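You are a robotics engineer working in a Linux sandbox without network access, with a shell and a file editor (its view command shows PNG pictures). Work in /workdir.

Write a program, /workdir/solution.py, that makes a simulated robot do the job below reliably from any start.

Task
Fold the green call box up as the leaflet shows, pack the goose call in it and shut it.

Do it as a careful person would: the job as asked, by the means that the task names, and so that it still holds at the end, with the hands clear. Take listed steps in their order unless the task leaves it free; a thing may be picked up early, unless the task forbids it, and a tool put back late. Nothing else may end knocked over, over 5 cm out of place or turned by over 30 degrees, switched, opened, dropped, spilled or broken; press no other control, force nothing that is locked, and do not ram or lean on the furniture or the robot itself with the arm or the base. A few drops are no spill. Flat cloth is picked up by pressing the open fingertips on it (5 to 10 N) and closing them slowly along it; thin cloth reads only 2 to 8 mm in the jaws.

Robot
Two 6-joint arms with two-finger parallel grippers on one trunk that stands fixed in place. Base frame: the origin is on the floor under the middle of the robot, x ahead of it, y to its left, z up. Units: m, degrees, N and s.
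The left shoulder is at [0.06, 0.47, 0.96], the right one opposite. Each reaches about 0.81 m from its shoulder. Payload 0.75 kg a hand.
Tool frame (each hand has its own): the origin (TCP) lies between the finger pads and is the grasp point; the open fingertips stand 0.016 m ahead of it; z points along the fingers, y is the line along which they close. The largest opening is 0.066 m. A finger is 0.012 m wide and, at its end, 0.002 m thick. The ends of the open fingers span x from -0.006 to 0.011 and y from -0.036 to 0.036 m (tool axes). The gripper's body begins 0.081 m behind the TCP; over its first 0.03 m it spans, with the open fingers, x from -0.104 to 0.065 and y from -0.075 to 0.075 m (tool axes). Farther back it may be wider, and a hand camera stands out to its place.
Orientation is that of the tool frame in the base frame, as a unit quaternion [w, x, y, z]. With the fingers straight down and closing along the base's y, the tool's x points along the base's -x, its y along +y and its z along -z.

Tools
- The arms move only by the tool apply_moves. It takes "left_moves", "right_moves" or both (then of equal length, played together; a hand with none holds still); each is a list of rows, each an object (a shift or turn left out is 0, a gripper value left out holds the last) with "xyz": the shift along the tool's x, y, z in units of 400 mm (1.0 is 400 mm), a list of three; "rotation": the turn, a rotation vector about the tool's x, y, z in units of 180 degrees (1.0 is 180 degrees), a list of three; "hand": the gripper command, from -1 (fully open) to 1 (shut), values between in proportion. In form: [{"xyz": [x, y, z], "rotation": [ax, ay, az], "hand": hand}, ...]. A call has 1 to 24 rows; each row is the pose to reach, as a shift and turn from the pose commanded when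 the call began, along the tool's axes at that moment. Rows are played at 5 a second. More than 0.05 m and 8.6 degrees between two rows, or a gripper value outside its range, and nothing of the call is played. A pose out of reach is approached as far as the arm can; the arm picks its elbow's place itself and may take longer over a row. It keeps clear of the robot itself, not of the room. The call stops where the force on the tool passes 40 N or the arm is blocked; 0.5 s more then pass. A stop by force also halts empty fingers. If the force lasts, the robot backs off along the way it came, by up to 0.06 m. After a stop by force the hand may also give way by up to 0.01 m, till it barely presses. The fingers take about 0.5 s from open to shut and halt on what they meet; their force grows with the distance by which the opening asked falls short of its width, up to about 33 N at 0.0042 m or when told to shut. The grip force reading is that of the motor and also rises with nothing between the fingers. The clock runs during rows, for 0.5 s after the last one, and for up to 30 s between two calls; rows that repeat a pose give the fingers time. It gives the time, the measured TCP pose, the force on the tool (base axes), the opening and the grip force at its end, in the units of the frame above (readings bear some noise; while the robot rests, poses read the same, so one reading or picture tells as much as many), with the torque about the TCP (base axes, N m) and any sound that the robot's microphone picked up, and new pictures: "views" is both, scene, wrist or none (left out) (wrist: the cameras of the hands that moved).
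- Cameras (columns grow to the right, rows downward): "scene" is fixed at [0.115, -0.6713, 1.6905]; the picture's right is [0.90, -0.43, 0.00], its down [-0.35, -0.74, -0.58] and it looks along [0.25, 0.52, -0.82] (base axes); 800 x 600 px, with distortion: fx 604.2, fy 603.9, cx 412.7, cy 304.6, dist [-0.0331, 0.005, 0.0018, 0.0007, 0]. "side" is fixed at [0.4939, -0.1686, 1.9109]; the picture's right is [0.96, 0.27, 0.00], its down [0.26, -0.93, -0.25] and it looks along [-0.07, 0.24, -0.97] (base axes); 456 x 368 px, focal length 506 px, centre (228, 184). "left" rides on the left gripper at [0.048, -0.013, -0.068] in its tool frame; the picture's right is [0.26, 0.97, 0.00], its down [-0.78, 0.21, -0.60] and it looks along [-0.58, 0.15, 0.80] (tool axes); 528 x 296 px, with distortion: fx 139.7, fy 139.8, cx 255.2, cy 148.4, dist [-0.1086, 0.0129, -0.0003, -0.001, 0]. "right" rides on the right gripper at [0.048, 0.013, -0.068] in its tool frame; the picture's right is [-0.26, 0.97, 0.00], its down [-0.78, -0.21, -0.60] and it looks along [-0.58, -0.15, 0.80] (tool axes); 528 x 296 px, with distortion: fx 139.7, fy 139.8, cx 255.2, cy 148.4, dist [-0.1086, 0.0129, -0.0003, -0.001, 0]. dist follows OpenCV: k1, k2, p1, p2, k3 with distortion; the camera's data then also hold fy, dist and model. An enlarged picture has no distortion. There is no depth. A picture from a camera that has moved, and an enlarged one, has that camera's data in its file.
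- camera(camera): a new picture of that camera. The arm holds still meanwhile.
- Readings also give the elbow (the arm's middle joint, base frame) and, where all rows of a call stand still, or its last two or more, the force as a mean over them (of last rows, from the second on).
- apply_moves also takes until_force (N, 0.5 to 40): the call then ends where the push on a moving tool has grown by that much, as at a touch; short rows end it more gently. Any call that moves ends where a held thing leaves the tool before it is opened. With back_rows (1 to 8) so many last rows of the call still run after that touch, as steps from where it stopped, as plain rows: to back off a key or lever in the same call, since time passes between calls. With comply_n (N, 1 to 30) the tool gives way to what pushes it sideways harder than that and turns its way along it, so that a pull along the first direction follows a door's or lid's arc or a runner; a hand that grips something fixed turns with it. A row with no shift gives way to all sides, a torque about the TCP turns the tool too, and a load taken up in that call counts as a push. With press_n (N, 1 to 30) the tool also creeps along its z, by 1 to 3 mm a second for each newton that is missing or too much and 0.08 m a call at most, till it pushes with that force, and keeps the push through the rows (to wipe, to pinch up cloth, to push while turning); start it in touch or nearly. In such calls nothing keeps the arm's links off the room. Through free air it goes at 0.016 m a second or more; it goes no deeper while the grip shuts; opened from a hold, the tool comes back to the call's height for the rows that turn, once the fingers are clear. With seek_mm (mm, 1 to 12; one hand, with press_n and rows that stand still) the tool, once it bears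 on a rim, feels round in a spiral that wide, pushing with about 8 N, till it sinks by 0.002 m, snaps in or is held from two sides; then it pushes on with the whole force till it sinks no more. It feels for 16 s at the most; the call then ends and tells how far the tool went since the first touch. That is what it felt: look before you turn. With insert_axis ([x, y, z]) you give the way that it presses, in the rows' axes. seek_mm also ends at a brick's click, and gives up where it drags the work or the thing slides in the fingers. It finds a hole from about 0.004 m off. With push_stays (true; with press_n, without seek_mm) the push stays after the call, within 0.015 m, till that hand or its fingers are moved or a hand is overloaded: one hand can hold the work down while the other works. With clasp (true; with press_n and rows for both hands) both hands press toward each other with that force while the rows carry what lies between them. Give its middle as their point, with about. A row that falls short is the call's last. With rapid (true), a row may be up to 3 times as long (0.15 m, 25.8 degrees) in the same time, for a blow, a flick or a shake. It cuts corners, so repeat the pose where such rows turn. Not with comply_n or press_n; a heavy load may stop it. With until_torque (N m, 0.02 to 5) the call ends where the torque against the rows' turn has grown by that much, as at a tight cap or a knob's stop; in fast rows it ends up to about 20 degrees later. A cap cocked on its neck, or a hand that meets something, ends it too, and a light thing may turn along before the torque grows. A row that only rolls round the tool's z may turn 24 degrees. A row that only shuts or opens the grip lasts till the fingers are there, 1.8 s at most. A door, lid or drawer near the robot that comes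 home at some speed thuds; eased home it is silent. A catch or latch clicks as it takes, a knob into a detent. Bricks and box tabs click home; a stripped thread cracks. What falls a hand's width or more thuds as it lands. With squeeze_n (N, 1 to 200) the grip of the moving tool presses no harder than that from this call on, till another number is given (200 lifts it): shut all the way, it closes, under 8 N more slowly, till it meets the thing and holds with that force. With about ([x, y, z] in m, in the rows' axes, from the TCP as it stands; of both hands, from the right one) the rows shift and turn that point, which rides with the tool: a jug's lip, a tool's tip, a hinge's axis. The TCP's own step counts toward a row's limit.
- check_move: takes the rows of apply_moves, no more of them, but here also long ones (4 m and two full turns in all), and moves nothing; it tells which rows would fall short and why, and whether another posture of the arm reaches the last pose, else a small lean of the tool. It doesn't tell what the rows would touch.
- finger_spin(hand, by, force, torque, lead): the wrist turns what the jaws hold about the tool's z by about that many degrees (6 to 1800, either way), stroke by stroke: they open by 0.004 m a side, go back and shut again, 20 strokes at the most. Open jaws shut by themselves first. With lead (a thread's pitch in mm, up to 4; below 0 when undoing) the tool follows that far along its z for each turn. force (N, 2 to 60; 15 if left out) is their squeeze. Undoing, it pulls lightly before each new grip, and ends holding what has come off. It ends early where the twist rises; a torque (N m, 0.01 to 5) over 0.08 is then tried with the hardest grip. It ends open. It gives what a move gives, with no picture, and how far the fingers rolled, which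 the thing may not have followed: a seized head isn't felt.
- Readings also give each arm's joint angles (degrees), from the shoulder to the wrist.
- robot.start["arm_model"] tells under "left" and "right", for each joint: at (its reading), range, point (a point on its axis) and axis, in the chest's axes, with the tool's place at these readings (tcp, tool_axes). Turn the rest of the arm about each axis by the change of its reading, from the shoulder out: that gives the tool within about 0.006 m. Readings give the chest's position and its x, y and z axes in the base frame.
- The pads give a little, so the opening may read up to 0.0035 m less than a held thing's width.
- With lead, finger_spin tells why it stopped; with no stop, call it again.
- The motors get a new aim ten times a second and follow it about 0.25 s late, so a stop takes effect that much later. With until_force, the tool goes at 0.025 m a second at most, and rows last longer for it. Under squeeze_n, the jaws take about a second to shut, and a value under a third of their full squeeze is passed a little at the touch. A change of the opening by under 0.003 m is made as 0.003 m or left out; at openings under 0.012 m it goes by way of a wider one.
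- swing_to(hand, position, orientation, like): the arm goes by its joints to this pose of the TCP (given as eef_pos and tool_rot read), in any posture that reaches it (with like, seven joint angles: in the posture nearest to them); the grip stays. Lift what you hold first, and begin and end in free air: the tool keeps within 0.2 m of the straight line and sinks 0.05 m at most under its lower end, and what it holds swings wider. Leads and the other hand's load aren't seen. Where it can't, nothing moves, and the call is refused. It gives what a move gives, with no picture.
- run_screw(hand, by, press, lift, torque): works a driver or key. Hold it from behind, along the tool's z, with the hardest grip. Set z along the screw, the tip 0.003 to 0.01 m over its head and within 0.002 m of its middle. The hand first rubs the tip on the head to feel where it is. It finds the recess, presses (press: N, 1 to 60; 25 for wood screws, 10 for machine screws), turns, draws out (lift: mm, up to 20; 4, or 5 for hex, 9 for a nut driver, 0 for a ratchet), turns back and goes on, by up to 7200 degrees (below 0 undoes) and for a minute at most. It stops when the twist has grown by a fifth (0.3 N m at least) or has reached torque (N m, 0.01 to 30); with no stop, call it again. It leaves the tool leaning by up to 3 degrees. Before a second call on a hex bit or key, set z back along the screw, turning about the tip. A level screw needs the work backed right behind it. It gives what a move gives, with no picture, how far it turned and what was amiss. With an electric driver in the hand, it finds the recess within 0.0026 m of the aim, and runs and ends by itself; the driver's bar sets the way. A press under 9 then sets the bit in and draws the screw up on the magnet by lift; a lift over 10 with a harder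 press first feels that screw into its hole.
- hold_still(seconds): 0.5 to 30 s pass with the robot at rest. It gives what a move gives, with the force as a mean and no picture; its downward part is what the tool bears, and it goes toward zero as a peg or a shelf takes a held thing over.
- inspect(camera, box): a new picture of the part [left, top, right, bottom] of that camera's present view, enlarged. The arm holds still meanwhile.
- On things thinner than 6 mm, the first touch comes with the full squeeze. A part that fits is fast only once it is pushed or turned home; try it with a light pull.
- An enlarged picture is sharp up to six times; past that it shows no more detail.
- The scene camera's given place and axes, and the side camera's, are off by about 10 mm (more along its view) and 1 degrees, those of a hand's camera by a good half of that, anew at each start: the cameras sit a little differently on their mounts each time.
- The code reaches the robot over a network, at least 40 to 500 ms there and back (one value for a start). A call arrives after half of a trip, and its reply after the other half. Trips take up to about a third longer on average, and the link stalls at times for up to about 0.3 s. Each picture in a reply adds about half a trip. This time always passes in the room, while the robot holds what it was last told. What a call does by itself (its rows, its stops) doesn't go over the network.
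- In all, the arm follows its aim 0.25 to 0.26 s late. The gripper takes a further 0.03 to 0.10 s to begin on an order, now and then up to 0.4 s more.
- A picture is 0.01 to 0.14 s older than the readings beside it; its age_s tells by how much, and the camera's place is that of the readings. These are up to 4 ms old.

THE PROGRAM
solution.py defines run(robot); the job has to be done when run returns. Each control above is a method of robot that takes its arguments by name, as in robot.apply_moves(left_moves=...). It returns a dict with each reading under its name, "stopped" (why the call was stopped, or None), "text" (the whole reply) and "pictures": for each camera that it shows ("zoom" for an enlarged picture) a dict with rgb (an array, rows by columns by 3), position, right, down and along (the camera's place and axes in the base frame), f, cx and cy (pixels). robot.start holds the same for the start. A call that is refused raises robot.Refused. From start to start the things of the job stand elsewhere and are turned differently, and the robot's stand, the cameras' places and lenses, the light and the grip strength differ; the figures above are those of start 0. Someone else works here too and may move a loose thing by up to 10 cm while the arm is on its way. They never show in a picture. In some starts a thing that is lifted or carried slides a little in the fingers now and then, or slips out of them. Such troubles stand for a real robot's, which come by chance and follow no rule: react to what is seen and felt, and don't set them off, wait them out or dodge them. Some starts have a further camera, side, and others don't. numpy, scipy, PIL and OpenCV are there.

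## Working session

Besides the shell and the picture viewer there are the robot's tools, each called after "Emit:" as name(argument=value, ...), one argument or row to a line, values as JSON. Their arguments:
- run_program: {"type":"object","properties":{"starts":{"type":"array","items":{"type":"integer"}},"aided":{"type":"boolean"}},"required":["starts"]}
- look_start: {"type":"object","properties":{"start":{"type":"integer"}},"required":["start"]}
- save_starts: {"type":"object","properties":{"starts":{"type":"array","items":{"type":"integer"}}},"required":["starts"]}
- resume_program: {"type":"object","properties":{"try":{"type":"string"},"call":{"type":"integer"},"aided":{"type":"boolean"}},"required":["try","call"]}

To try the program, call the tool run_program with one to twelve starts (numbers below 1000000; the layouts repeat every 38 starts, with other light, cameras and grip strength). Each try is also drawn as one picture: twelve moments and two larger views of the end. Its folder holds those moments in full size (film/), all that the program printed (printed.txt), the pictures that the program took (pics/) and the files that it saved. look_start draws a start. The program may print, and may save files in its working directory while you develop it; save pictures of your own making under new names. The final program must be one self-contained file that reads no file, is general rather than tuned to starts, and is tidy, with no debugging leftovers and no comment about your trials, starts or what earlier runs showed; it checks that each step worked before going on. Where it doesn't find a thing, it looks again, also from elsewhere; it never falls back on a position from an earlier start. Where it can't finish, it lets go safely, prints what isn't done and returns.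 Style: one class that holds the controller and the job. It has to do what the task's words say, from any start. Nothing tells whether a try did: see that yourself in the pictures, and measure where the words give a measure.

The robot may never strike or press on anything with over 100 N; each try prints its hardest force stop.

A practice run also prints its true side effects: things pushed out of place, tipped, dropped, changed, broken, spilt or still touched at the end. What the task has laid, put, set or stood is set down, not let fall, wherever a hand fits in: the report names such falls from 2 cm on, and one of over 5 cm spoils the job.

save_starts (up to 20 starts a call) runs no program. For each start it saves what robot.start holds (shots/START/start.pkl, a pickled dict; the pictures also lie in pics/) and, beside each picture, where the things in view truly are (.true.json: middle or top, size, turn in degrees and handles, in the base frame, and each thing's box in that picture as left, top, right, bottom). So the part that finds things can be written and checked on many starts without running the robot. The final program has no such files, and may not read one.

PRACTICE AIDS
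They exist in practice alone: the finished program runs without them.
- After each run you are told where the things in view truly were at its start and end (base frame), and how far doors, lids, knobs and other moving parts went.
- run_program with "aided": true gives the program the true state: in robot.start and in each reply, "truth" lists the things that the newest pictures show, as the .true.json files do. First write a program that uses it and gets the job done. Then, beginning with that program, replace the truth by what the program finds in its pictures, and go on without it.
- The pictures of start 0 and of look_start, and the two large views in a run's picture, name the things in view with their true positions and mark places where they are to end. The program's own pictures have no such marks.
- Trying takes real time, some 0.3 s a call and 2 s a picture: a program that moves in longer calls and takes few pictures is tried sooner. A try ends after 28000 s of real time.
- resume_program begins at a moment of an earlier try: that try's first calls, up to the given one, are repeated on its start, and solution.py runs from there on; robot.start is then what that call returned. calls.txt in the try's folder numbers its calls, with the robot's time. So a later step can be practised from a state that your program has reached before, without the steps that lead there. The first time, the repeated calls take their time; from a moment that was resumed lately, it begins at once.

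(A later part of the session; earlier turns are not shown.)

```bash
cd /workdir && cat src/c_ctl.py src/d_look.py
```

```text
class BoxPacker:
    """The controller of both arms and the job."""

    def __init__(self, robot):
        self.robot = robot
        self.reply = robot.start
        self.offset = {h: np.zeros(6) for h in HANDS}
        self.way = {h: np.zeros(6) for h in HANDS}
        self.command = {h: self.reading(h) for h in HANDS}
        self.goal = {h: Pose(*self.reading(h), OPEN, np.zeros(3)) for h in HANDS}
        self.box = {**FLAT, 'x': 350, 'y': 60, 'z': TABLE}
        self.sounds = []
        self.calibrated = False
        self.mount = {}
        for camera, picture in robot.start['pictures'].items():
            view, (p, R) = view_of(picture), self.reading(camera) if camera in HANDS else (np.zeros(3), np.eye(3))
            self.mount[camera] = R.T @ (view.p - p), R.T @ view.R

    @property
    def origin(self):
        return np.array([self.box['x'], self.box['y'], TABLE])

    @property
    def yaw(self):
        return self.box['yaw']

    def expect(self, place, yaw):
        self.box.update(x=place[0], y=place[1], yaw=yaw)

    def in_box_frame(self, point):
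        return rz(self.yaw).T @ (point - self.origin)

    # ---------------------------------------------------------------- the arms

    def call(self, name, **arguments):
        reply = getattr(self.robot, name)(**arguments)
        if 'left_eef_pos' in reply:
            self.reply = reply
        return reply

    def reading(self, hand):
        w, *xyz = self.reply[hand + '_tool_rot']
        return 1000 * np.array(self.reply[hand + '_eef_pos']), Rotation.from_quat(xyz + [w]).as_matrix()

    def joints(self, hand):
        """The six joint readings, refined by the finer reading of the TCP."""
        q = np.delete(np.array(self.reply[hand + '_joint angles'], float), 2)
        J = np.radians(jacobian(hand, q))
        return q + J.T @ np.linalg.solve(J @ J.T + 2 * np.eye(3), self.reading(hand)[0] - forward(hand, q)[0])

    def pose(self, hand):
        """Where the tool truly is, as far as the calibration tells."""
        return Pose(*forward(hand, self.joints(hand) + self.offset[hand]), self.goal[hand].gap, np.zeros(3))

    def gap(self, hand):
        return 1000 * self.reply[hand + '_finger_gap']

    def bears(self, hand):
        """Whether something holds the pushing hand back: with nothing there, the soft arm goes on past its goal."""
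        return (self.pose(hand).p - self.goal[hand].p) @ unit(self.goal[hand].push) < 12

    def move(self, step=45, turn=8, firm=False, **arguments):
        """Lead one hand or both through lists of poses, in rows of at most `step` and `turn`."""
        routes = {h: arguments.pop(h) for h in HANDS if h in arguments}
        paths = {h: [self.goal[h]] for h in routes}
        for i in range(max(map(len, routes.values()))):
            legs = {h: (paths[h][-1], route[min(i, len(route) - 1)]) for h, route in routes.items()}
            size = max(max(np.linalg.norm(b.p - a.p) / step, np.linalg.norm(turn_of(a.R.T @ b.R)) / turn)
                       for a, b in legs.values())
            count = max(1, int(np.ceil(size - 1e-6)))
            for h, (a, b) in legs.items():
                paths[h] += [blend(a, b, (k + 1) / count) for k in range(count)]
        self.play({h: self.aims(h, path, firm) for h, path in paths.items()}, **arguments)

    def aims(self, hand, path, firm=False):
        """For each pose after the first, the pose to command so that the soft joints get there.

        With `firm` the push is a least value: the friction of shoulder and elbow is taken to work against it.
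        """
        q, way, held, rows = self.joints(hand), self.way[hand], None, []
        for pose in path:
            q = inverse(hand, pose.p, pose.R, q + self.offset[hand])
            if q is None:
                raise Trouble('the %s arm cannot reach its work' % hand)
            q = q - self.offset[hand]
            lead = strain(hand, q, pose.push)
            target = q + lead
            if held is None:
                held = target
                continue
            moved = np.abs(target - held) > 0.06
            way, held = np.where(moved, np.sign(target - held), way), np.where(moved, target, held)
            if firm:
                way[1:3] = np.where(np.abs(lead) > 0.1, np.sign(lead), way)[1:3]
            rows.append((Pose(*forward(hand, target - trail(hand, q, way)), pose.gap, pose.push), pose, way))
        return rows

    def play(self, rows, again='.', **options):
        """Send rows of (command, goal, way), split to the size and number that a call takes.

        The readings hold friction and jolts, so a first stop whose reason matches `again` does not end the move.
        """
        steps = {h: [] for h in rows}
        last = {h: Pose(*self.command[h], self.goal[h].gap, np.zeros(3)) for h in rows}
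        for row in zip(*rows.values()):
            size = max(max(np.linalg.norm(r[0].p - last[h].p) / 49.5,
                           np.linalg.norm(turn_of(last[h].R.T @ r[0].R)) / 8.55) for h, r in zip(rows, row))
            count = max(1, int(np.ceil(size)))
            for h, r in zip(rows, row):
                steps[h] += [(blend(last[h], r[0], (k + 1) / count), r[1], r[2]) for k in range(count)]
                last[h] = r[0]
        for first in range(0, max(map(len, steps.values())), 24):
            moves = {}
            for h in steps:
                part, (p, R) = steps[h][first:first + 24], self.command[h]
                moves[h + '_moves'] = [dict(xyz=(R.T @ (c.p - p) / 400).tolist(),
                                            rotation=(turn_of(R.T @ c.R) / 180).tolist(),
                                            hand=float(np.clip(1 - 2 * c.gap / OPEN, -1, 1))) for c, _, _ in part]
                self.command[h], self.goal[h], self.way[h] = part[-1][0][:2], part[-1][1], part[-1][2]
            reply = self.call('apply_moves', **moves, **options)
            self.sounds.append(reply.get('heard') or '')
            if reply['stopped']:
                holding = {h: [goal] * 2 for h, goal in self.goal.items() if h not in rows and goal.push.any()}
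                for h in HANDS:
                    self.take_over(h)
                if holding and again:
                    self.move(step=10, again=None, **holding)
                row = again and re.search(r'row (\d+).*' + again, reply['stopped'])
                if not row:
                    raise Snag(reply['stopped'])
                return self.move(step=12, again=None, **options, **{
                    h: [goal for _, goal, _ in steps[h][first + int(row[1]) - 1:]] for h in steps})
            if 'out of reach' in reply['text']:
                for h in steps:
                    self.take_over(h)
                return

    def steer(self, hand, poses, step=8):
        """Go from pose to pose, learning on the way the sideways force that the soft waist joint has to make up for."""
        extra = np.zeros(3)
        for pose in poses:
            self.move(step=step, **{hand: [pose._replace(push=pose.push + extra)]})
            lever = jacobian(hand, self.joints(hand))[:, 0]
            lag = lever @ (pose.p - self.pose(hand).p) / (lever @ lever)
            extra += 900 * STIFFNESS[0] * lag * lever / (lever @ lever)
            extra *= min(1, 8 / np.linalg.norm(extra))

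    def travel(self, **poses):
        """Take hands through free air by their joints, to the posture with the wrist bent downward."""
        ends = {h: inverse(h, pose.p, pose.R) for h, pose in poses.items()}
        if any(q is None for q in ends.values()):
            raise Trouble('an arm cannot reach its work')
        starts = {h: self.joints(h) + self.offset[h] for h in poses}
        count = 1
        while True:
            paths = {h: [Pose(*forward(h, starts[h] + k / count * (ends[h] - starts[h])), pose.gap, np.zeros(3))
                         for k in range(count + 1)] for h, pose in poses.items()}
            size = max(max(np.linalg.norm(b.p - a.p) / 47, np.linalg.norm(turn_of(a.R.T @ b.R)) / 8.3,
                           np.abs(ends[h] - starts[h]).max() / count / 12)
                       for h, path in paths.items() for a, b in zip(path, path[1:]))
            if size <= 1:
                return self.play({h: self.aims(h, path) for h, path in paths.items()})
            count = max(count + 1, int(count * size))

    def take_over(self, hand):
        """Command the pose that keeps the hand where it is: rows count from the commanded pose, which a stop hides."""
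        q, self.goal[hand], self.way[hand] = self.joints(hand), self.pose(hand), np.zeros(6)
        p, R = self.command[hand] = forward(hand, q - trail(hand, q, 0))
        self.call('swing_to', hand=hand, position=(p / 1000).tolist(),
                  orientation=np.roll(Rotation.from_matrix(R).as_quat(), 1).tolist())

    def wait(self, seconds):
        self.call('hold_still', seconds=seconds)

    def tip(self, hand, point, R, gap=0.0, finger=0, push=(0, 0, 0), depth=0.0):
        """The pose that puts a fingertip (+1 or -1 along the tool's y, 0 between them) at a point of the box frame.

        With `depth` the place that far up the fingers goes there instead.
        """
        mirror = np.diag([1.0, SIDE[hand], 1.0])
        axes = rz(self.yaw) @ mirror
        tcp = np.asarray(point, float) - R @ [2.5, finger * gap / 2, 16 - depth]
        return Pose(self.origin + axes @ tcp, axes @ R @ mirror, float(gap), axes @ np.asarray(push, float))

    def shifted(self, hand, by, gap=None):
        """The hand's goal, moved in the box frame and with no push."""
        goal = self.goal[hand]
        by = rz(self.yaw) @ np.multiply(by, [1, SIDE[hand], 1])
        return Pose(goal.p + by, goal.R, goal.gap if gap is None else gap, np.zeros(3))

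    # ---------------------------------------------------------------- the cameras

    def view(self, camera):
        """A new picture, placed where the calibration says that the camera is."""
        view = view_of(self.call('camera', camera=camera)['pictures'][camera])
        p, R = mounted(camera, self.mount[camera], self.joints(camera) + self.offset[camera] if camera in HANDS else None)
        return view._replace(p=p, R=R)

    def gaze(self, hand, target, roll=0, out=35, back=0, distance=220):
        """The pose in which a hand, and so its camera, points at a place on the table."""
        mirror = np.diag([1.0, SIDE[hand], 1.0])
        R = mirror @ aim(roll, out, back) @ mirror
        return Pose(np.r_[target[:2], TABLE] - distance * R[:, 2], R, OPEN, np.zeros(3))

    def find_blank(self):
        """Search the whole table for the flat blank."""
        for out, back, distance in ((30, -10, 330), (45, -20, 350), (20, 0, 330)):
            self.travel(**{h: self.gaze(h, (370, 50 + 110 * SIDE[h]), 0, out, back, distance) for h in HANDS})
            views = [self.view(camera) for camera in self.mount]
            for first in views:
                box = search([first], {**FLAT, 'x': 350, 'y': 60, 'z': TABLE}, 260, 180)
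                fits = [fit([view], search([view], box, 70, 8), AFLOAT) for view in views]
                seen = [state for state, agreed, _ in fits if agreed > 0.8]
                if len(seen) >= 2:
                    return {**box, **{name: np.median([state[name] for state in seen]) for name in 'xy'}}
        raise Trouble('the flat blank is not to be seen')

    def calibrate(self):
        """Learn the joints' offsets and the cameras' places from many views of the flat blank."""
        def shoot(camera):
            view = self.view(camera)
            seen, agreed, _ = fit([view], search([view], box, 60, 8), AFLOAT)
            if agreed > 0.8:
                shots.append((camera, self.joints(camera) if camera in HANDS else None, view, edges(view, seen, 2)))

        for hand in HANDS:
            self.take_over(hand)
        box, shots = self.find_blank(), []
        middle = placement(box)[0] + rz(box['yaw']) @ [60, 0, 0]
        for hand in HANDS:
            target = np.clip(middle[0], 340, 400), SIDE[hand] * np.clip(SIDE[hand] * middle[1], -40, 150)
            self.travel(**{OTHER[hand]: aside(OTHER[hand])})
            for gaze in GAZES:
                self.travel(**{hand: self.gaze(hand, target, *gaze)})
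                shoot(hand)
        self.travel(right=aside('right'))
        for camera in self.mount.keys() - HANDS:
            shoot(camera)
        views = {h: [view for camera, _, view, _ in shots if camera == h] for h in HANDS}
        if min(map(len, views.values())) < 4:
            return
        self.mount.update({h: on_fingers(views[h], self.mount[h]) for h in HANDS})
        box, offset, mount, spread = adjust(box, shots, self.offset, self.mount)
        self.calibrated = spread < 2
        if self.calibrated:
            self.box, self.offset, self.mount = box, offset, mount
            self.goal = {h: self.pose(h) for h in HANDS}

    def survey(self, out, back, distance):
        """Pictures from all cameras, with both hands held off to the sides and aimed at the box."""
        points = folded(self.box)[0]
        middle = (points.min(axis=0) + points.max(axis=0)) / 2
        target = np.clip(middle[:2], (330, -60), (430, 160))
        self.travel(**{h: self.gaze(h, target + (0, 25 * SIDE[h]), 0, out, back, distance) for h in HANDS})
        return [self.view(camera) for camera in self.mount]

    def look(self, **unsure):
        """Find the box again, and the angles of its creases: those named may be so far from what is expected."""
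        loose = {'x': 12, 'y': 12, 'yaw': 5, **{name: unsure.get(name.replace(' ', '_'), 4) for name in list(PANELS)[1:]}}
        for stand in ((45, -5, 300), (55, -20, 320), (38, 8, 340)):
            views = self.survey(*stand)
            for span, turn in ((30, 12), (130, 40)):
                box = settle(views, search(views, self.box, span, turn), {n: a for n, a in loose.items() if a > 4})
                box, agreed, self.sure = fit(views, box, {name: min(a, 20) for name, a in loose.items()})
                self.agreed = agreed
                if agreed > 0.7:
                    self.box = box
                    return
        raise Trouble('the box is not to be seen in a shape that is known')
```

```bash
cd /workdir && cat src/e_fold.py src/f_sides.py
```

```text
    # ---------------------------------------------------------------- turning the flat blank

    def pin(self, hand, origin, yaw, place, height, push=(0, 0, 0)):
        """The shut fingertips over a place of the blank, when that lies at this origin and yaw."""
        p = origin + rz(yaw) @ [*place, height]
        R = ry(np.clip((340 - p[0]) / 10, -15, 10)) @ rx(-18 * SIDE[hand]) @ DOWN
        return Pose(p - R @ [2.5, 0, 16], R, 0.0, np.asarray(push, float))

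    def drag(self, origin, yaw):
        """Slide the blank toward an origin and yaw under one fingertip of each hand, as far as one stroke goes."""
        def extent(angle):
            return (OUTLINE @ rz(angle)[0, :2]).max()

        limit = max(560, self.origin[0] + extent(self.yaw) - 20)
        path = [(self.origin, self.yaw)]
        for t in np.linspace(0, 1, 21)[1:]:
            o, a = self.origin + t * (origin - self.origin), self.yaw + t * (yaw - self.yaw)
            path.append((np.r_[max(min(o[0], limit - extent(a)), min(path[-1][0][0] + 15, 270)), o[1:]], a))

        def strokes(hand, place):
            for i, (o, a) in enumerate(path):
                pose = self.pin(hand, o, a, place, 3)
                wrist = pose.p - WRIST * pose.R[:, 2] - SHOULDER[hand]
                if pose.p[0] < DECK or not 250 < np.linalg.norm(wrist) < 575:
                    return i
            return len(path)

        def merit(pair):
            count = min(reach[h][place] for h, place in zip(HANDS, pair))
            apart = [rz(a)[:2, :2] @ np.subtract(*pair) for _, a in path[:count]]
            count = next((i for i, d in enumerate(apart) if d[1] < 60 or np.hypot(*d) < 220), count)
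            return count, np.hypot(*np.subtract(*pair))

        reach = {h: {place: strokes(h, place) for place in PINS} for h in HANDS}
        pair = max(((a, b) for a in PINS for b in PINS), key=merit)
        path, places = path[:merit(pair)[0]], dict(zip(HANDS, pair))
        if len(path) < 2:
            raise Trouble('the blank lies where the hands cannot turn it')
        self.travel(**{h: self.pin(h, *path[0], places[h], 70) for h in HANDS})
        self.move(**{h: [self.pin(h, *path[0], places[h], 12)] for h in HANDS})
        routes = {}
        for h in HANDS:
            track = [self.pin(h, *stage, places[h], 3, (0, 0, -8)) for stage in path]
            routes[h] = [blend(self.goal[h], track[0], 0.7), track[0], track[0]]
            for a, b in zip(track, track[1:]):
                routes[h].append(b._replace(push=b.push + 3.5 * unit(b.p - a.p + 1e-9)))
            routes[h] += [track[-1], self.pin(h, *path[-1], places[h], 15), self.pin(h, *path[-1], places[h], 80)]
        self.move(step=25, **routes)
        self.expect(*path[-1])

    def lay_blank(self):
        """Bring the blank to where both hands can work on it, with its lid to the left."""
        for _ in range(8):
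            if abs(wrap(self.yaw - 95)) < 6 and np.linalg.norm(self.origin - FLAT_PLACE) < 25:
                return
            self.drag(FLAT_PLACE, 95)
            self.look()
        raise Trouble('the blank does not follow the fingers')

    # ---------------------------------------------------------------- the front and back walls

    def blade(self, end, point, gap, lean=45, push=(0, 0, 0)):
        """The lower fingertip of the hand that works at this end of the box, leaning away from it."""
        return self.tip('left' if end == BACK else 'right', point, aim(-90 * end, 0, lean * end), gap, 1, push)

    def hold_base(self, end, height=6, force=0):
        """Both fingertips of the hand that works at this end, spread over the base."""
        lean = 3 if end == FRONT and self.box['front'] > 45 else 35
        return self.tip('left' if end == BACK else 'right', (15 * end, -22 * end, height), aim(0, 0, lean * end), 60,
                        push=(0, 0, -force))

    def pry(self, end, length, v, top, force, clear):
        """Raise the edge at one end of the flat blank by friction alone, until a crease takes a set.

        The fingertip is too blunt to slide under, and it jams on the table. So it is set down beside the edge, and
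        the soft waist joint swings it against the edge while it is slowly eased off the table.
        """
        hand, other = ('left', 'right') if end == BACK else ('right', 'left')
        at = self.blade(end, on_wall(end, length, 0, v) + [0, 0, 0.4], 36, 15)
        lever, inward = np.cross([0, 0, 1], at.p - SHOULDER[hand]), rz(self.yaw) @ [-end, 0, 0]

        def swung(short, up, push=0, down=0):
            R = rz(-np.degrees(short / (lever @ inward)))
            return Pose(SHOULDER[hand] + R @ (at.p - SHOULDER[hand]) + [0, 0, up], R @ at.R, at.gap,
                        push * unit(lever * (lever @ inward)) - [0, 0, down])

        def raised(angle):
            up, normal = along(end, angle)
            place = on_wall(end, length - angle * (length - WALL) / 800, angle, v) + 0.4 * normal
            push, lift = force - angle * (length - WALL) / 1300, min(20 * angle, 290 + 2.4 * angle) / length
            return self.blade(end, place, 36, 15 - angle * (length - WALL) / 510, lift * normal - push * up)

        self.travel(**{hand: swung(15, 60), other: self.hold_base(-end, 60)})
        self.move(step=20, **{hand: [swung(clear, 7)], other: [self.hold_base(-end, 15)]})
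        self.move(step=2, **{hand: [swung(clear, 0, 0, 3)], other: [self.hold_base(-end, force=min(force, 14))]})
        heights = [3, 4, 5.5, 7, *np.linspace(9, length * np.radians(top), 16)]
        first, *rest = [raised(np.degrees(height / length)) for height in heights]
        route = [blend(swung(clear, 0, 2, 3), swung(0, 0, 3, 3), t) for t in (0.3, 0.6)]
        self.move(step=12, **{hand: route + [blend(swung(0, 0, 3, 3), first, t) for t in np.linspace(0, 1, 20)]})
        self.move(step=12, firm=True, **{hand: rest})
        self.move(step=12, **{hand: [raised(top / 2)._replace(push=np.zeros(3)), swung(22, length * sind(top / 2))]})
        self.move(**{hand: [swung(30, 90)], other: [self.hold_base(-end, 12), self.hold_base(-end, 90)]})

    def loosen(self):
        """Give the front wall and the lid enough of a set for a finger to get under them."""
        for clear in (5, 7, 4, 9) * 3 + (0,):
            self.lay_blank()
            points = folded(self.box)[0]
            front, flap = (points[OWNER == list(PANELS).index(name), 2].max() - TABLE < 12 for name in ('front', 'flap'))
            if not (front or flap):
                return
            if clear and front:
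                self.pry(FRONT, WALL - 0.5, 32, 38, 20, clear)
            elif clear:
                self.pry(BACK, WALL + LID + FLAP, 0, 35, 12, clear)
            self.look(front=25, back=6, lid=12, flap=6)
        raise Trouble('no fingertip gets under the blank')

    def bend(self, end, angle, radius, gap=0, lean=50, v=22, share=1.0):
        return self.blade(end, on_wall(end, radius, angle, -end * v), gap, lean,
                          along(end, angle)[1] * share * moment(angle) / radius)

    def fold_front(self):
        """Get under the front wall and overbend it. The finger stays on it, which holds the box down."""
        self.travel(right=self.blade(FRONT, (-135, 22, 70), 50, 50), left=self.hold_base(BACK, 70))
        self.move(step=20, right=[self.blade(FRONT, (-125, 22, 14), 50, 50)], left=[self.hold_base(BACK, 15)])
        self.move(step=4, right=[self.blade(FRONT, (u, 22, 5), 50, 50) for u in (-118, -102)],
                  left=[self.hold_base(BACK, force=10)])
        self.move(step=10, right=[self.blade(FRONT, on_wall(FRONT, WALL, a, 22) + [9, 0, -7.5], 55 - a / 3, 55 - a / 3,
                                             along(FRONT, a)[1] * moment(a) / WALL) for a in (23, 31)])
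        for angles in ((40, 50, 60), (70, 80, 90), (100, 110, 120), (128, 134, 140)):
            self.move(right=[self.bend(FRONT, a, 44, 25, min(40 + a / 10, 52)) for a in angles])
        if not self.bears('right'):
            raise Snag('the finger missed the front wall')
        self.move(right=[self.bend(FRONT, 140, 44, 0, 52)], left=[self.hold_base(BACK, 12), self.shifted('left', (60, 0, 90))])

    def fold_back(self):
        """Raise the lid out of the way, reach under it to the back wall and overbend that."""
        def lid(a):
            up, inward = along(BACK, 1.66 * a)
            return self.blade(BACK, on_wall(BACK, WALL, a) + 92 * up, OPEN, 45, inward * moment(a) / 150)

        self.travel(left=self.blade(BACK, (285, 0, 70), OPEN))
        self.move(step=15, left=[self.blade(BACK, (285, 0, 14), OPEN)])
        self.move(step=6, left=[self.blade(BACK, (u, 0, 5), OPEN) for u in (278, 252)])
        self.move(step=15, left=[self.blade(BACK, (238, 0, 60), OPEN), lid(25)])
        self.move(step=15, left=[lid(a) for a in range(32, 65, 8)])
        self.move(step=25, left=[lid(a) for a in (52, 40, 30)] + [
            self.blade(BACK, (235, 0, 150), OPEN), self.blade(BACK, (240, -22, 100), 0, 50), self.blade(BACK, (235, -22, 25), 0, 50)])
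        self.move(step=15, left=[self.blade(BACK, (110, -22, 25), 0, 50)])
        self.move(left=[self.bend(BACK, a, 53) for a in (*range(50, 125, 10), 128, 135, 142)])

    def fold_walls(self):
        self.look()
        self.loosen()
        self.fold_front()
        self.fold_back()
        self.wait(30)
        easing = [(a, max(0, a - 90) / 60) for a in range(135, 60, -10)]
        self.move(left=[self.bend(BACK, a, 53, share=share) for a, share in easing],
                  right=[self.bend(FRONT, a, 44, 0, 52, share=share) for a, share in easing])
        self.move(left=[self.shifted('left', (60, 0, 20))], right=[self.shifted('right', (-40, 0, 40))])
        self.box.update({'front': 88, 'back': 83, 'lid': -10})
        self.box.update({h + ear: a for h in HANDS for ear, a in ((' front ear', -13), (' back ear', -6))})

    def walls_stand(self):
        self.look(front=80, back=80, lid=20, flap=10)
        return self.box['front'] > 72 and self.box['back'] > 68

    # ---------------------------------------------------------------- the ears and the side walls

    def pinch(self, height, gap, v=30):
        """The right hand astride the front wall."""
        return self.tip('right', (-51.5, v, height), aim(90), gap)

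    def turn_box(self):
        """Take the box by its front wall and slide it round, so that each hand faces one of its sides."""
        self.travel(right=self.pinch(100, 44))
        self.move(step=15, right=[self.pinch(28, 44), self.pinch(28, 0), self.pinch(28, 0)])
        (first, start), route = (self.origin, self.yaw), []
        for t in np.linspace(0, 1, 17)[1:]:
            self.expect(first + t**2 * (WORK_PLACE - first), (1 - t) * start)
            route.append(self.pinch(28, 0))
        self.move(right=route)
        self.move(step=15, right=[self.pinch(28, 0), self.pinch(28, 30), self.pinch(100, 30)])

    def box_placed(self):
        self.look()
        return np.linalg.norm(self.origin - WORK_PLACE) < 20 and abs(wrap(self.yaw)) < 6

    def press_base(self, hand, v=15):
        """Hold the box down with the shut fingertips on its base."""
        def stick(height, force=0):
            return self.tip(hand, (-5, v, height), aim(180, 5, -5), push=(0, 0, -force))

        self.travel(**{hand: stick(110)})
        self.move(step=25, **{hand: [stick(14)]})
        self.move(step=4, **{hand: [stick(3, 12)]})

    def fold_ear(self, hand, end):
        def stick(angle, share=1.0, clear=0):
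            up, inward = np.array([-end * sind(angle), cosd(angle), 0]), np.array([-end * cosd(angle), -sind(angle), 0])
            R = rz(end * 14 * max(0, angle - 60) / 95) @ aim(-90, 52)
            return self.tip(hand, [end * 53, 95, 15] + 32 * up - (3.5 + clear) * inward, R,
                            push=inward * share * 0.28 * moment(max(angle, 0)) / 32)

        start = stick(-25, clear=26)
        self.move(**{hand: [start._replace(p=start.p + rz(self.yaw) @ [0, 45 * SIDE[hand], 10]), start]})
        for angles in ((0, 20, 40, 60), (80, 100, 120), (135, 147, 156)):
            self.move(step=8, **{hand: [stick(a) for a in angles]})
        self.wait(10)
        self.move(step=8, **{hand: [stick(a, max(0, a - 90) / 70) for a in (140, 120, 100, 80)]})
        self.move(**{hand: [self.shifted(hand, (0, 75, 12))]})

    def fold_ears(self, hand):
        self.travel(**{hand: self.tip(hand, (70, 190, 80), aim(-90, 52))})
        self.press_base(OTHER[hand])
        for end in (BACK, FRONT):
            self.fold_ear(hand, end)
        self.box.update({'front': 72, 'back': 69, hand + ' front ear': 103, hand + ' back ear': 96})
        self.move(**{hand: [self.shifted(hand, (0, 0, 90))], OTHER[hand]: [self.shifted(OTHER[hand], (0, 0, 110))]})

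    def ears_in(self, hand):
        self.look(front=15, back=15, **{hand + '_front_ear': 100, hand + '_back_ear': 100})
        return min(self.box[hand + ' front ear'], self.box[hand + ' back ear']) > 75

    def on_ear(self, hand, u, w, force=0, v=76):
        """The shut fingers laid across the top of the back ear: pressing there brings the back wall upright."""
        return self.tip(hand, (u, v, w), aim(0, 62), push=(0, 0, -force))

    def grip_front(self, hand, height, gap, force=0, tilt=0, v=40, lean=22):
        """A hand astride the front wall, out of the other hand's way; `tilt` raises the box's far side."""
        edge = np.array([0, 98.3, 0])
        return self.tip(hand, edge + rx(-tilt) @ ([-51.5, v, height] - edge), aim(90, lean + tilt), gap,
                        push=(0, 0, -force))

    def roll_side(self, hand):
        """Raise the outer wall and roll the inner wall over the ears: one finger backs the one, one leads the other."""
        other = OTHER[hand]

        def finger(point, lean, gap=0, push=(0, 0, 0)):
            return self.tip(hand, np.add(point, (3, 0, 0)), rx(-lean) @ aim(back=min(lean, 30) / 3 - 25), gap, -1, push)

        def lead(*stages):
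            return {hand: [finger(on_inner_wall(outer, inner, radius), lean, gap, 2 * across(inner)[1])
                           for outer, inner, radius, lean, gap in stages]}

        def astride(height, gap, force=0):
            return self.tip(hand, (5, 95, height), aim(back=-25), gap, push=(0, 0, -force))

        def let_go():
            self.move(step=15, **{other: [self.grip_front(other, w, g) for w, g in ((33, 0), (33, 30), (100, 30))]})

        self.sounds.clear()
        self.travel(**{hand: aside(hand), other: self.grip_front(other, 100, 50)})
        self.move(step=15, **{other: [self.grip_front(other, 33, g) for g in (50, 0, 0)]})
        self.expect((400, 0), -11 * SIDE[hand])
        self.move(step=10, turn=3, **{other: [self.grip_front(other, 35, 0)]})
        self.travel(**{hand: finger((0, 265, 70), 47)})
        self.move(step=15, turn=3, **{other: [self.grip_front(other, 33, 0, 2, 13)], hand: [finger((0, 255, 18), 47)]})
        self.move(step=15, **{hand: [finger((0, 205, 18), 47)]})
        self.move(turn=3, **{other: [self.grip_front(other, 33, 0), self.grip_front(other, 33, 0, 10)]})
        self.move(step=12, **lead((22, 30, 38, 50, 0), (35, 48, 38, 50, 0), (52, 75, 38, 50, 30), (65, 98, 38, 52, 62)))
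        self.move(step=12, **lead((78, 118, 39, 54, 63), (90, 135, 40, 54, 63), (90, 165, 42, 35, 57)))
        if hand == 'left':
            let_go()
            self.travel(**{other: self.on_ear(other, -10, 110, v=125)})
            self.move(**{other: [self.on_ear(other, 24, 72)]})
            self.move(step=4, **{other: [self.on_ear(other, 18, 59, 4), self.on_ear(other, 11, 50, 5)]})
        for stages in (((90, 185, 42, 22, 52), (90, 200, 42, 11, 47)), ((90, 225, 42, 0, 37),), ((90, 245, 42, 0, 26),)):
            self.move(step=12, **lead(*stages))
        self.box.update({'front': 89, 'back': 89, hand + ' top': 94, hand + ' inner': 86,
                         **{hand + name: 90 for name in (' outer', ' front ear', ' back ear')}})
        for force in (14, 19, 22, 22):
            self.move(**{hand: [astride(28, 0)] * 3})
            with suppress(Snag):
                self.move(step=2, again=None, **{hand: [astride(26, 0, force / 2), astride(17, 0, force)]})
            if 'click' in self.sounds:
                break
            self.move(**{hand: [astride(18, 16), astride(30, 16)]})
        self.move(step=15, **{hand: [astride(20, 30), astride(100, 30)]})
        if hand == 'left':
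            self.move(**{other: [self.on_ear(other, 10, 70), self.on_ear(other, -10, 110, v=125)]})
        if 'click' in self.sounds:
            self.move(**{hand: [self.on_ear(hand, -5, 110, v=82), self.on_ear(hand, -5, 74, v=82)]})
            self.move(step=3, **{hand: [self.on_ear(hand, -5, 65, 8, 82)] * 2})
            self.move(step=20, **{hand: [self.on_ear(hand, -5, 80, v=82), self.on_ear(hand, -5, 110, v=110)]})
        else:
            self.box.update({hand + name: 50 for name in (' outer', ' top', ' inner')})
        if hand == 'right':
            let_go()

    def side_locked(self, hand):
        self.look(front=15, back=15, **{hand + '_outer': 40})
        return 'click' in self.sounds and self.box[hand + ' outer'] > 78
```

```bash
cd /workdir && cat src/g_lid.py src/h_job.py; cat dev/hook.py
```

```text
    # ---------------------------------------------------------------- the call and the lid

    def find_call(self, near=None):
        """The call's centre and heading: looked for close by if its place is about known, else over the whole table."""
        gazes = [((430, -220), 0, 12, -10, 270), ((430, -80), 0, 25, -15, 270), ((480, -200), 90, 0, -25, 300),
                 ((380, 60), 0, 40, 0, 270), ((380, -330), 0, -10, -10, 270)]
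        for gaze in ([] if near is None else [(near, 0, 15, -15, 190)]) + gazes:
            pose = self.gaze('right', *gaze)
            if inverse('right', pose.p, pose.R) is not None:
                self.travel(right=pose)
                misfit, *call = min(calls_in(self.view('right')), default=[99], key=lambda found: found[0])
                if misfit < 22:
                    return call
        raise Trouble('the goose call is not to be seen')

    def over_call(self, centre, heading, lean, height, gap):
        """The right hand astride the call, leaning along it."""
        R = rz(heading) @ ry(lean) @ DOWN
        return Pose(centre + [0, 0, 5 + height] - 2.5 * R[:, 0], R, float(gap), np.zeros(3))

    def grasp_for(self, *places):
        """How to turn and lean the hand so that it can hold the call at each of these centres and headings."""
        def cost(turn, lean):
            poses = [self.over_call(centre, heading + turn, lean, w, 0) for centre, heading in places for w in (0, 90)]
            if max(np.linalg.norm(pose.p - WRIST * pose.R[:, 2] - SHOULDER['right']) for pose in poses) > 590:
                return np.inf
            rolls = np.array([inverse('right', pose.p, pose.R)[5] for pose in poses])
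            return 10 * abs(lean) + np.abs(rolls).max() if np.ptp(rolls) < 190 and np.abs(rolls).max() < 165 else np.inf

        best = min(((turn, lean) for turn in (0, 180) for lean in range(-40, 41, 8)), key=lambda grasp: cost(*grasp))
        return best if cost(*best) < np.inf else None

    def take_call(self, centre, heading, lean):
        """Check from just above that the call still lies there, and grip it; its place if that worked."""
        for _ in range(3):
            hover = self.over_call(centre, heading, lean, 90, OPEN)
            self.travel(right=hover._replace(p=hover.p + 25 * hover.R[:, 0] * [1, 1, 0]))
            found = [call for misfit, *call in calls_in(self.view('right')) if misfit < 30]
            seen, seen_heading = min(found, default=(np.zeros(3), 0), key=lambda call: np.linalg.norm(call[0] - centre))
            moved, turned = np.linalg.norm(seen - centre), wrap(seen_heading - heading, 180)
            if moved > 40 or abs(turned) > 20:
                return None
            centre, heading = seen, heading + turned
            if moved < 12:
                break
        self.move(step=15, right=[self.over_call(centre, heading, lean, *stage) for stage in
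                                  ((50, OPEN), (0, OPEN), (0, OPEN), (0, 0), (0, 0))])
        return (centre, heading) if 22 < self.gap('right') < 38 else None

    def release_call(self):
        route = [self.shifted('right', (0, 0, w), OPEN) for w in (1, 1, 90)]
        self.move(step=20, right=route)

    def carry(self, route, step=30):
        """Take the call along a route; False if it has slipped out of the fingers."""
        with suppress(Snag):
            self.move(step=step, again='force', right=route)
        return self.gap('right') > 22

    def lay_call(self, centre, heading):
        """Carry the call low over the table to its waiting place; gives where to look for it next."""
        for turn in sorted(wrap(np.array([90, -90]) - heading), key=abs):
            grasp = self.grasp_for((centre, heading), (PARK, heading + turn))
            if grasp:
                break
        else:
            raise Trouble('the goose call is out of reach')
        heading, lean = heading + grasp[0], grasp[1]
        held = self.take_call(centre, heading, lean)
        if held:
            middle = np.r_[min(500, (centre[0] + PARK[0]) / 2), (centre[1:] + PARK[1:]) / 2]
            route = [(*held, 14), (middle, heading + turn / 2, 14), (PARK, heading + turn, 14)]
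            if self.carry([self.over_call(p, a, lean, w, 0) for p, a, w in route]):
                self.carry([self.over_call(PARK, heading + turn, lean, 0, 0)] * 2, step=5)
            centre = self.pose('right').p
        self.release_call()
        return centre

    def park_call(self):
        """Lay the call aside, where neither the card nor the hands will come."""
        centre = None
        for _ in range(7):
            centre, heading = self.find_call(centre)
            if centre[0] - 66 * abs(cosd(heading)) > 545:
                return
            centre = self.lay_call(centre, heading)
        raise Trouble('the goose call does not stay in the hand')

    def put_call_in(self, centre, heading):
        """Carry the call low to the side of the box, then over its wall, and lay it on the base."""
        def held(u, height, gap=0, v=0):
            return self.tip('right', (u, v, 19 + height), aim(-90, 0, -20), gap, depth=12)

        beside = self.origin + rz(self.yaw) @ [-40, -205, 16]
        if self.in_box_frame(centre)[1] < -170:
            route = [self.over_call(centre, heading, 0, 14, 0), self.over_call(beside, self.yaw + 90, 0, 14, 0)]
        else:
            route = [self.over_call(p, a, 0, 75, 0) for p, a in ((centre, heading), (beside, self.yaw + 90))]
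        if not (self.carry(route) and self.carry([held(-45, 70, v=200), held(-35, 70), held(0, 55), held(6, 15)])
                and self.carry([held(6, 2)] * 2, step=4)):
            centre = self.pose('right').p
            self.move(step=20, right=[self.shifted('right', (-30, 0, 60), 0)])
            return centre
        self.move(step=20, right=[held(6, 2, 40), held(6, 2, 40), held(-5, 50, 40), held(-50, 110, 40)])
        return self.origin

    def pack_call(self):
        centre = PARK
        for _ in range(8):
            centre, heading = self.find_call(centre)
            if (np.abs(self.in_box_frame(centre)[:2]) < (40, 70)).all():
                self.travel(right=self.tip('right', (-70, 200, 160), aim(0, 20, -20), OPEN))
                return
            heading = 80 + wrap(heading - 80, 180)
            if np.linalg.norm(centre + [0, 0, WRIST] - SHOULDER['right']) > 585:
                centre = self.lay_call(centre, heading)
                continue
            held = self.take_call(centre, heading, 0)
            if held:
                centre = self.put_call_in(*held)
            else:
                self.release_call()
        raise Trouble('the goose call does not stay in the hand')

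    def hold_front(self, hand, origin, yaw, v=40, lean=22):
        self.travel(**{hand: self.grip_front(hand, 100, 50, v=v, lean=lean)})
        self.move(step=15, **{hand: [self.grip_front(hand, 33, g, v=v, lean=lean) for g in (50, 0, 0)]})
        self.expect(origin, yaw)
        self.move(step=10, turn=3, **{hand: [self.grip_front(hand, w, 0, f, v=v, lean=lean) for w, f in ((35, 0), (33, 10))]})

    def leave(self, hand):
        self.move(step=15, **{hand: [self.shifted(hand, (0, 0, 0)), self.shifted(hand, (0, 0, 0), 30),
                                     self.shifted(hand, (-5, 0, 70), 30)]})
        self.travel(**{hand: aside(hand)})

    def by_lid(self, lid, gap=0, force=0, v=72):
        """The right hand astride the lid, from the side."""
        return self.tip('right', on_lid(lid, 60 + (v - 72) / 4, 0, v), aim(-90, 68, -lid), gap, push=(0, 0, -force))

    def by_flap(self, lid, flap, gap=0, force=0, radius=28):
        """The left hand astride the tuck flap."""
        place = on_lid(lid, LID, 0, 25) + radius * along(BACK, 90 + lid + flap)[0]
        return self.tip('left', place, aim(-90, 15, -lid - flap), gap, push=(0, 0, -force))

    def hold_lid(self):
        """Pinch the lid past its flat wing, and press the box onto the table by it."""
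        self.travel(right=self.by_lid(-15, OPEN, v=165))
        self.move(step=20, right=[self.by_lid(-15, OPEN), self.by_lid(AJAR, 20), self.by_lid(AJAR), self.by_lid(AJAR)])
        self.move(right=[self.by_lid(AJAR, force=8)])

    def bend_flap(self):
        """Pinch the tuck flap, bend it past square and keep hold of it where it springs back to."""
        def turn(*stages):
            self.move(left=[self.by_flap(lid, max(flap, first)) for lid, flap in stages],
                      right=[self.by_lid(lid, force=8) for lid, _ in stages])

        first = self.box['flap']
        self.travel(left=self.by_flap(AJAR, max(first, 20), OPEN, radius=90))
        self.move(step=20, left=[self.by_flap(AJAR, max(first, 10), OPEN, radius=60), self.by_flap(AJAR, first, OPEN)]
                  + [self.by_flap(AJAR, first)] * 2)
        turn((-12, 20), (-16, 40), (-20, 60))
        turn((-23, 80), (-26, 100), (-26, 118))
        turn((-22, 100), (-15, 80), (AJAR, 65))
        self.box['flap'] = 60
        self.move(left=[self.by_flap(AJAR, 65, force=8)])

    def fold_wing(self, hand):
        """Fold a wing round onto the lid and pinch it there, so that it springs back no further than square."""
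        def finger(angle, gap, clear, radius=36):
            place = on_lid(AJAR, 55, radius * sind(angle) - clear * cosd(angle), 86.9 + radius * cosd(angle) + clear * sind(angle))
            return self.tip(hand, place, aim(-90, 68, -AJAR), gap, -1)

        self.travel(**{hand: finger(0, 50, 20, 85)})
        self.move(step=15, **{hand: [finger(0, 50, 20)]})
        for stages in (((0, 50, 4), (20, 50, 4), (40, 50, 4), (60, 50, 3)), ((80, 50, 2), (100, 48, 2), (115, 42, 2)),
                       ((130, 32, 1.5), (145, 24, 1.5), (160, 16, 1.5))):
            self.move(step=10, **{hand: [finger(*stage) for stage in stages]})
        self.wait(6)
        self.box[hand + ' wing'] = 95
        self.move(step=15, **{hand: [finger(140, 40, 3), finger(110, 50, 3), finger(80, 50, 6), finger(30, 50, 10, 90)]})

    def fold_lid(self):
        self.hold_front('left', (362, 20), 0)
        self.hold_lid()
        self.leave('left')
        self.fold_wing('left')
        self.move(left=[self.shifted('left', (-20, 40, 120))])
        self.bend_flap()
        self.move(step=20, right=[self.by_lid(AJAR), self.by_lid(AJAR, 40), self.by_lid(AJAR, 50, v=165)])
        self.fold_wing('right')
        self.move(step=20, left=[self.by_flap(AJAR, 65), self.by_flap(AJAR, 65, 30), self.by_flap(AJAR, 65, 30, radius=85)])
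        self.travel(left=aside('left'))

    def lid_ready(self):
        self.look(lid=15, flap=50, left_wing=90, right_wing=90)
        return self.box['flap'] > 40 and min(self.box[h + ' wing'] for h in HANDS) > 70

    def shut_lid(self):
        """Draw the lid down by its flap, squeeze the two together, lead the flap in and press the lid home."""
        def on_top(lid, flap, back, gap, force=0):
            return self.tip('left', on_flap(lid, flap, 36) + [0, 10, 0], aim(-90, 12, back), gap, -1, (0, 0, -force))

        def tent(lid, flap, down_lid):
            span = on_lid(lid, LID - down_lid, -1.5) - on_flap(lid, flap, 36)
            return on_top(lid, flap, -np.degrees(np.arctan2(span[2], span[0])), np.linalg.norm(span), 3)

        def press(lid, back, gap, force):
            return self.tip('left', on_lid(lid, 66, -1.5, 10), aim(-90, 12, back), gap, 1, (0, 0, -force))

        start = on_top(-15, 55, 5, OPEN)
        self.travel(left=start._replace(p=start.p + rz(self.yaw) @ [-25, 30, 35]), right=self.on_ear('right', 0, 85, v=130))
        self.move(step=20, left=[start], right=[self.on_ear('right', 0, 72, v=96)])
        self.move(step=3, right=[self.on_ear('right', 0, 65, 14, 96)])
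        self.steer('left', [on_top(0, 70, 12, 50, 3), tent(15, 80, 16), tent(30, 92, 25), tent(42, 108, 30), tent(52, 116, 30),
                            tent(60, 116, 31), tent(68, 112, 32), press(69, -22, 52, 4), press(75, -10, OPEN, 6),
                            press(84, -6, OPEN, 8), press(93, -3, OPEN, 11)])
        self.wait(10)
        self.box.update(lid=91, flap=88)
        self.move(step=10, left=[self.shifted('left', (0, 0, 10)), self.shifted('left', (0, 0, 60))],
                  right=[self.shifted('right', (0, 0, 10)), self.shifted('right', (0, 40, 40))])
        self.travel(**{h: aside(h) for h in HANDS})
        self.wait(20)

    def lid_shut(self):
        self.look(lid=60, left_wing=90, right_wing=90)
        return self.box['lid'] > 82 and min(self.box[h + ' wing'] for h in HANDS) > 70

    # ---------------------------------------------------------------- the job

    def steps(self):
        """What is to be done, in the leaflet's order: each step's name, its work and the check of that work."""
        return [('find the blank', self.calibrate, lambda: self.calibrated),
                ('lay the call aside', self.park_call, None),
                ('fold the front and back walls', self.fold_walls, self.walls_stand),
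                ('turn the box', self.turn_box, self.box_placed),
                *(('fold the %s ears' % h, partial(self.fold_ears, h), partial(self.ears_in, h)) for h in HANDS),
                *(('lock the %s side' % h, partial(self.roll_side, h), partial(self.side_locked, h)) for h in HANDS),
                ('fold the wings and the flap', self.fold_lid, self.lid_ready),
                ('pack the call', self.pack_call, None),
                ('shut the lid', self.shut_lid, self.lid_shut)]

    def withdraw(self):
        """Ease the fingers, draw each hand back the way it points and take it aside."""
        for hand in HANDS:
            with suppress(Trouble, self.robot.Refused):
                self.take_over(hand)
                p, R, _, push = self.goal[hand]
                gap = min(OPEN, self.gap(hand) + 16)
                route = [Pose(p - back * R[:, 2] + [0, 0, up], R, gap, push) for back, up in ((0, 0), (0, 0), (70, 5), (80, 50))]
                self.move(step=15, **{hand: route})
        for hand in HANDS:
            with suppress(Trouble, self.robot.Refused):
                self.travel(**{hand: aside(hand)})

    def attempt(self, work, check):
        """Do a step once. A step with no check of its own has seen to that when it ends without a snag."""
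        try:
            work()
        except Snag:
            self.withdraw()
            return bool(check) and check()
        return not check or check()

    def run(self):
        todo = self.steps()
        try:
            while todo:
                if not any(self.attempt(*todo[0][1:]) for _ in range(3)):
                    raise Trouble('three attempts did not do it')
                todo.pop(0)
            print('The box is folded, packed and shut.')
        except (Trouble, self.robot.Refused) as trouble:
            print('Not done: %s (%s).' % (', '.join(step[0] for step in todo), trouble))
            self.withdraw()


def run(robot):
    BoxPacker(robot).run()

# ------------------------------------------------------------------ development harness
import pickle, time, base64, zlib
_out=open('out.txt','w')
def say(*a): print(*a,file=_out,flush=True)
def fmt(v,k=0): return '['+' '.join('%.*f'%(k,x) for x in v)+']'
SHORT={'front wall':'F','back wall':'B','lid':'Lid','tuck flap':'T'}
for _a in('left','right'):
    for _n,_k in(('front ear','fe'),('back ear','be'),('outer wall','o'),('wall top','t'),('inner wall','i'),('lid wing','w')): SHORT[_a+' '+_n]=_a[0].upper()+_k
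def truth_of(r): return {t['name']:t for t in r.get('truth',[])}
class Dev(BoxPacker):
    SKIP=('robot','reply','log','marks','shown','pics','rows')
    def __init__(s,robot):
        super().__init__(robot); s.n=0; s.rows={}; s.pics=[]; s.T={}; s.fing={}; s.log=[]; s.marks={}; s.shown={}; s.cams={k:{a:(b if a!='rgb' else b.shape) for a,b in v.items()} for k,v in robot.start.get('pictures',{}).items()}
        global STATE,MARK; STATE=MARK=None
        if STATES and (DRY or robot.start['time']>5): _,MARK,STATE=min(STATES,key=lambda e:0 if DRY else np.abs(np.array(e[0])-s.key()).sum())
        if STATE: s.__dict__.update(pickle.loads(zlib.decompress(base64.b64decode(STATE)))); s.goal={h:Pose(*g) for h,g in s.goal.items()}
    def key(s): return [*s.reply['left_eef_pos'],*s.reply['right_eef_pos'],s.reply['time']/1000]
    def mark(s,name):
        d={k:v for k,v in s.__dict__.items() if k not in s.SKIP}; d['goal']={h:tuple(g) for h,g in s.goal.items()}
        s.marks[name]=(s.n,pickle.dumps(d),s.key()); pickle.dump(s.marks,open('marks.pkl','wb')); say('==',name,'call',s.n,'t=%.0f'%s.reply['time'])
    def local(s,h):
        P=s.pose(h); return rz(s.yaw).T@(P.p+P.R@[2.5,s.fing.get(h,0)*s.goal[h].gap/2,16]-s.origin)*[1,SIDE[h],1]
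    def call(s,name,**k):
        r=super().call(name,**k); s.n+=1
        s.log.append((s.n,name,{a:b for a,b in k.items() if not a.endswith('moves')},{a:b for a,b in r.items() if a!='pictures'},dict(s.command),{h:tuple(g) for h,g in s.goal.items()},dict(offset=dict(s.offset),box=dict(s.box),moves={a:b for a,b in k.items() if a.endswith('moves')},where=[f.name for f in __import__('traceback').extract_stack()][-8:])))
        s.T.update(truth_of(r))
        if name=='camera' and not DRY: s.pics.append(dict(n=s.n,camera=k['camera'],picture=r['pictures'][k['camera']],q={h:s.joints(h) for h in HANDS},offset=dict(s.offset),mount=dict(s.mount),box=dict(s.box),truth=dict(s.T),after=list(s.marks)[-1:] ))
        if name in('apply_moves','hold_still','swing_to'):
            o='#%d'%s.n
            for h in HANDS:
                if h+'_moves' in k:
                    P=s.pose(h); g=s.goal[h]; e=rz(s.yaw).T@(P.p-g.p)*[1,SIDE[h],1]
                    o+=' %s%s e%s'%(h[0].upper(),fmt(s.local(h)),fmt(e))
                    if g.gap<12: o+=' g%.1f'%s.gap(h)
                    if np.linalg.norm(r[h+'_wrist_force'])>FMIN: o+=' F'+fmt(rz(s.yaw).T@r[h+'_wrist_force']*[1,SIDE[h],1])
            T=truth_of(r); now={SHORT[n[15:]]:round(t['now']) for n,t in sorted(T.items()) if 'now' in t}
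            b=T.get('green call box')
            if b: now['box']=(*[round(1000*x) for x in b['centre']],round(b['yaw']+90))+((b['tilt'],) if b['tilt'] else ())
            b=T.get('goose call')
            if b: now['call']=(*[round(1000*x) for x in b['centre']],round(b['yaw']))+((b['tilt'],) if b['tilt'] else ())
            o+=' |'+''.join(' %s=%s'%(a,str(v).replace(' ','')) for a,v in now.items() if s.shown.get(a,0)!=v); s.shown.update(now)
            extra=[l[:110] for l in r['text'].split('\n') if l and not l.startswith(('time','left','right','chest','stops so far'))]
            say(o,*[l[:170] for l in extra])
        return r
    def tip(s,hand,point,R,gap=0.,finger=0,*a,**k):
        s.fing[hand]=finger*SIDE[hand]; return super().tip(hand,point,R,gap,finger,*a,**k)
    def true_box(s):
        b=s.T['green call box']; s.expect(1000*np.array(b['centre']),b['yaw']+90); s.box.update({n[15:].replace('wall top','top').replace(' wall','').replace('lid wing','wing').replace('tuck ',''):t['now'] for n,t in s.T.items() if 'now' in t})
    def off(s):
        b=s.T.get('green call box')
        if b and not DRY: say('  seen-true',fmt([s.box['x']-1000*b['centre'][0],s.box['y']-1000*b['centre'][1],wrap(s.yaw-b['yaw']-90)],1))
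    def snap(s,cam='scene',size=520,at=(0,0,50)):
        if DRY: return
        c=s.cams[cam]; d=(s.origin+at)/1000-c['position']; z=d@c['along']
        u=c['cx']+c['f']*(d@c['right'])/z; v=c['cy']+c['f']*(d@c['down'])/z; w=c['f']*size/z/2000
        H,W=c['rgb'][:2]; hh=w*H/W; u=np.clip(u,w,W-w); v=np.clip(v,hh,H-hh)
        return s.call('inspect',camera=cam,box=[int(u-w),int(v-hh),int(u+w),int(v+hh)])
    def done(s): pickle.dump(s.log,open('log.pkl','wb')); pickle.dump(s.pics,open('pics.pkl','wb'))
DRY=False; FMIN=20
```

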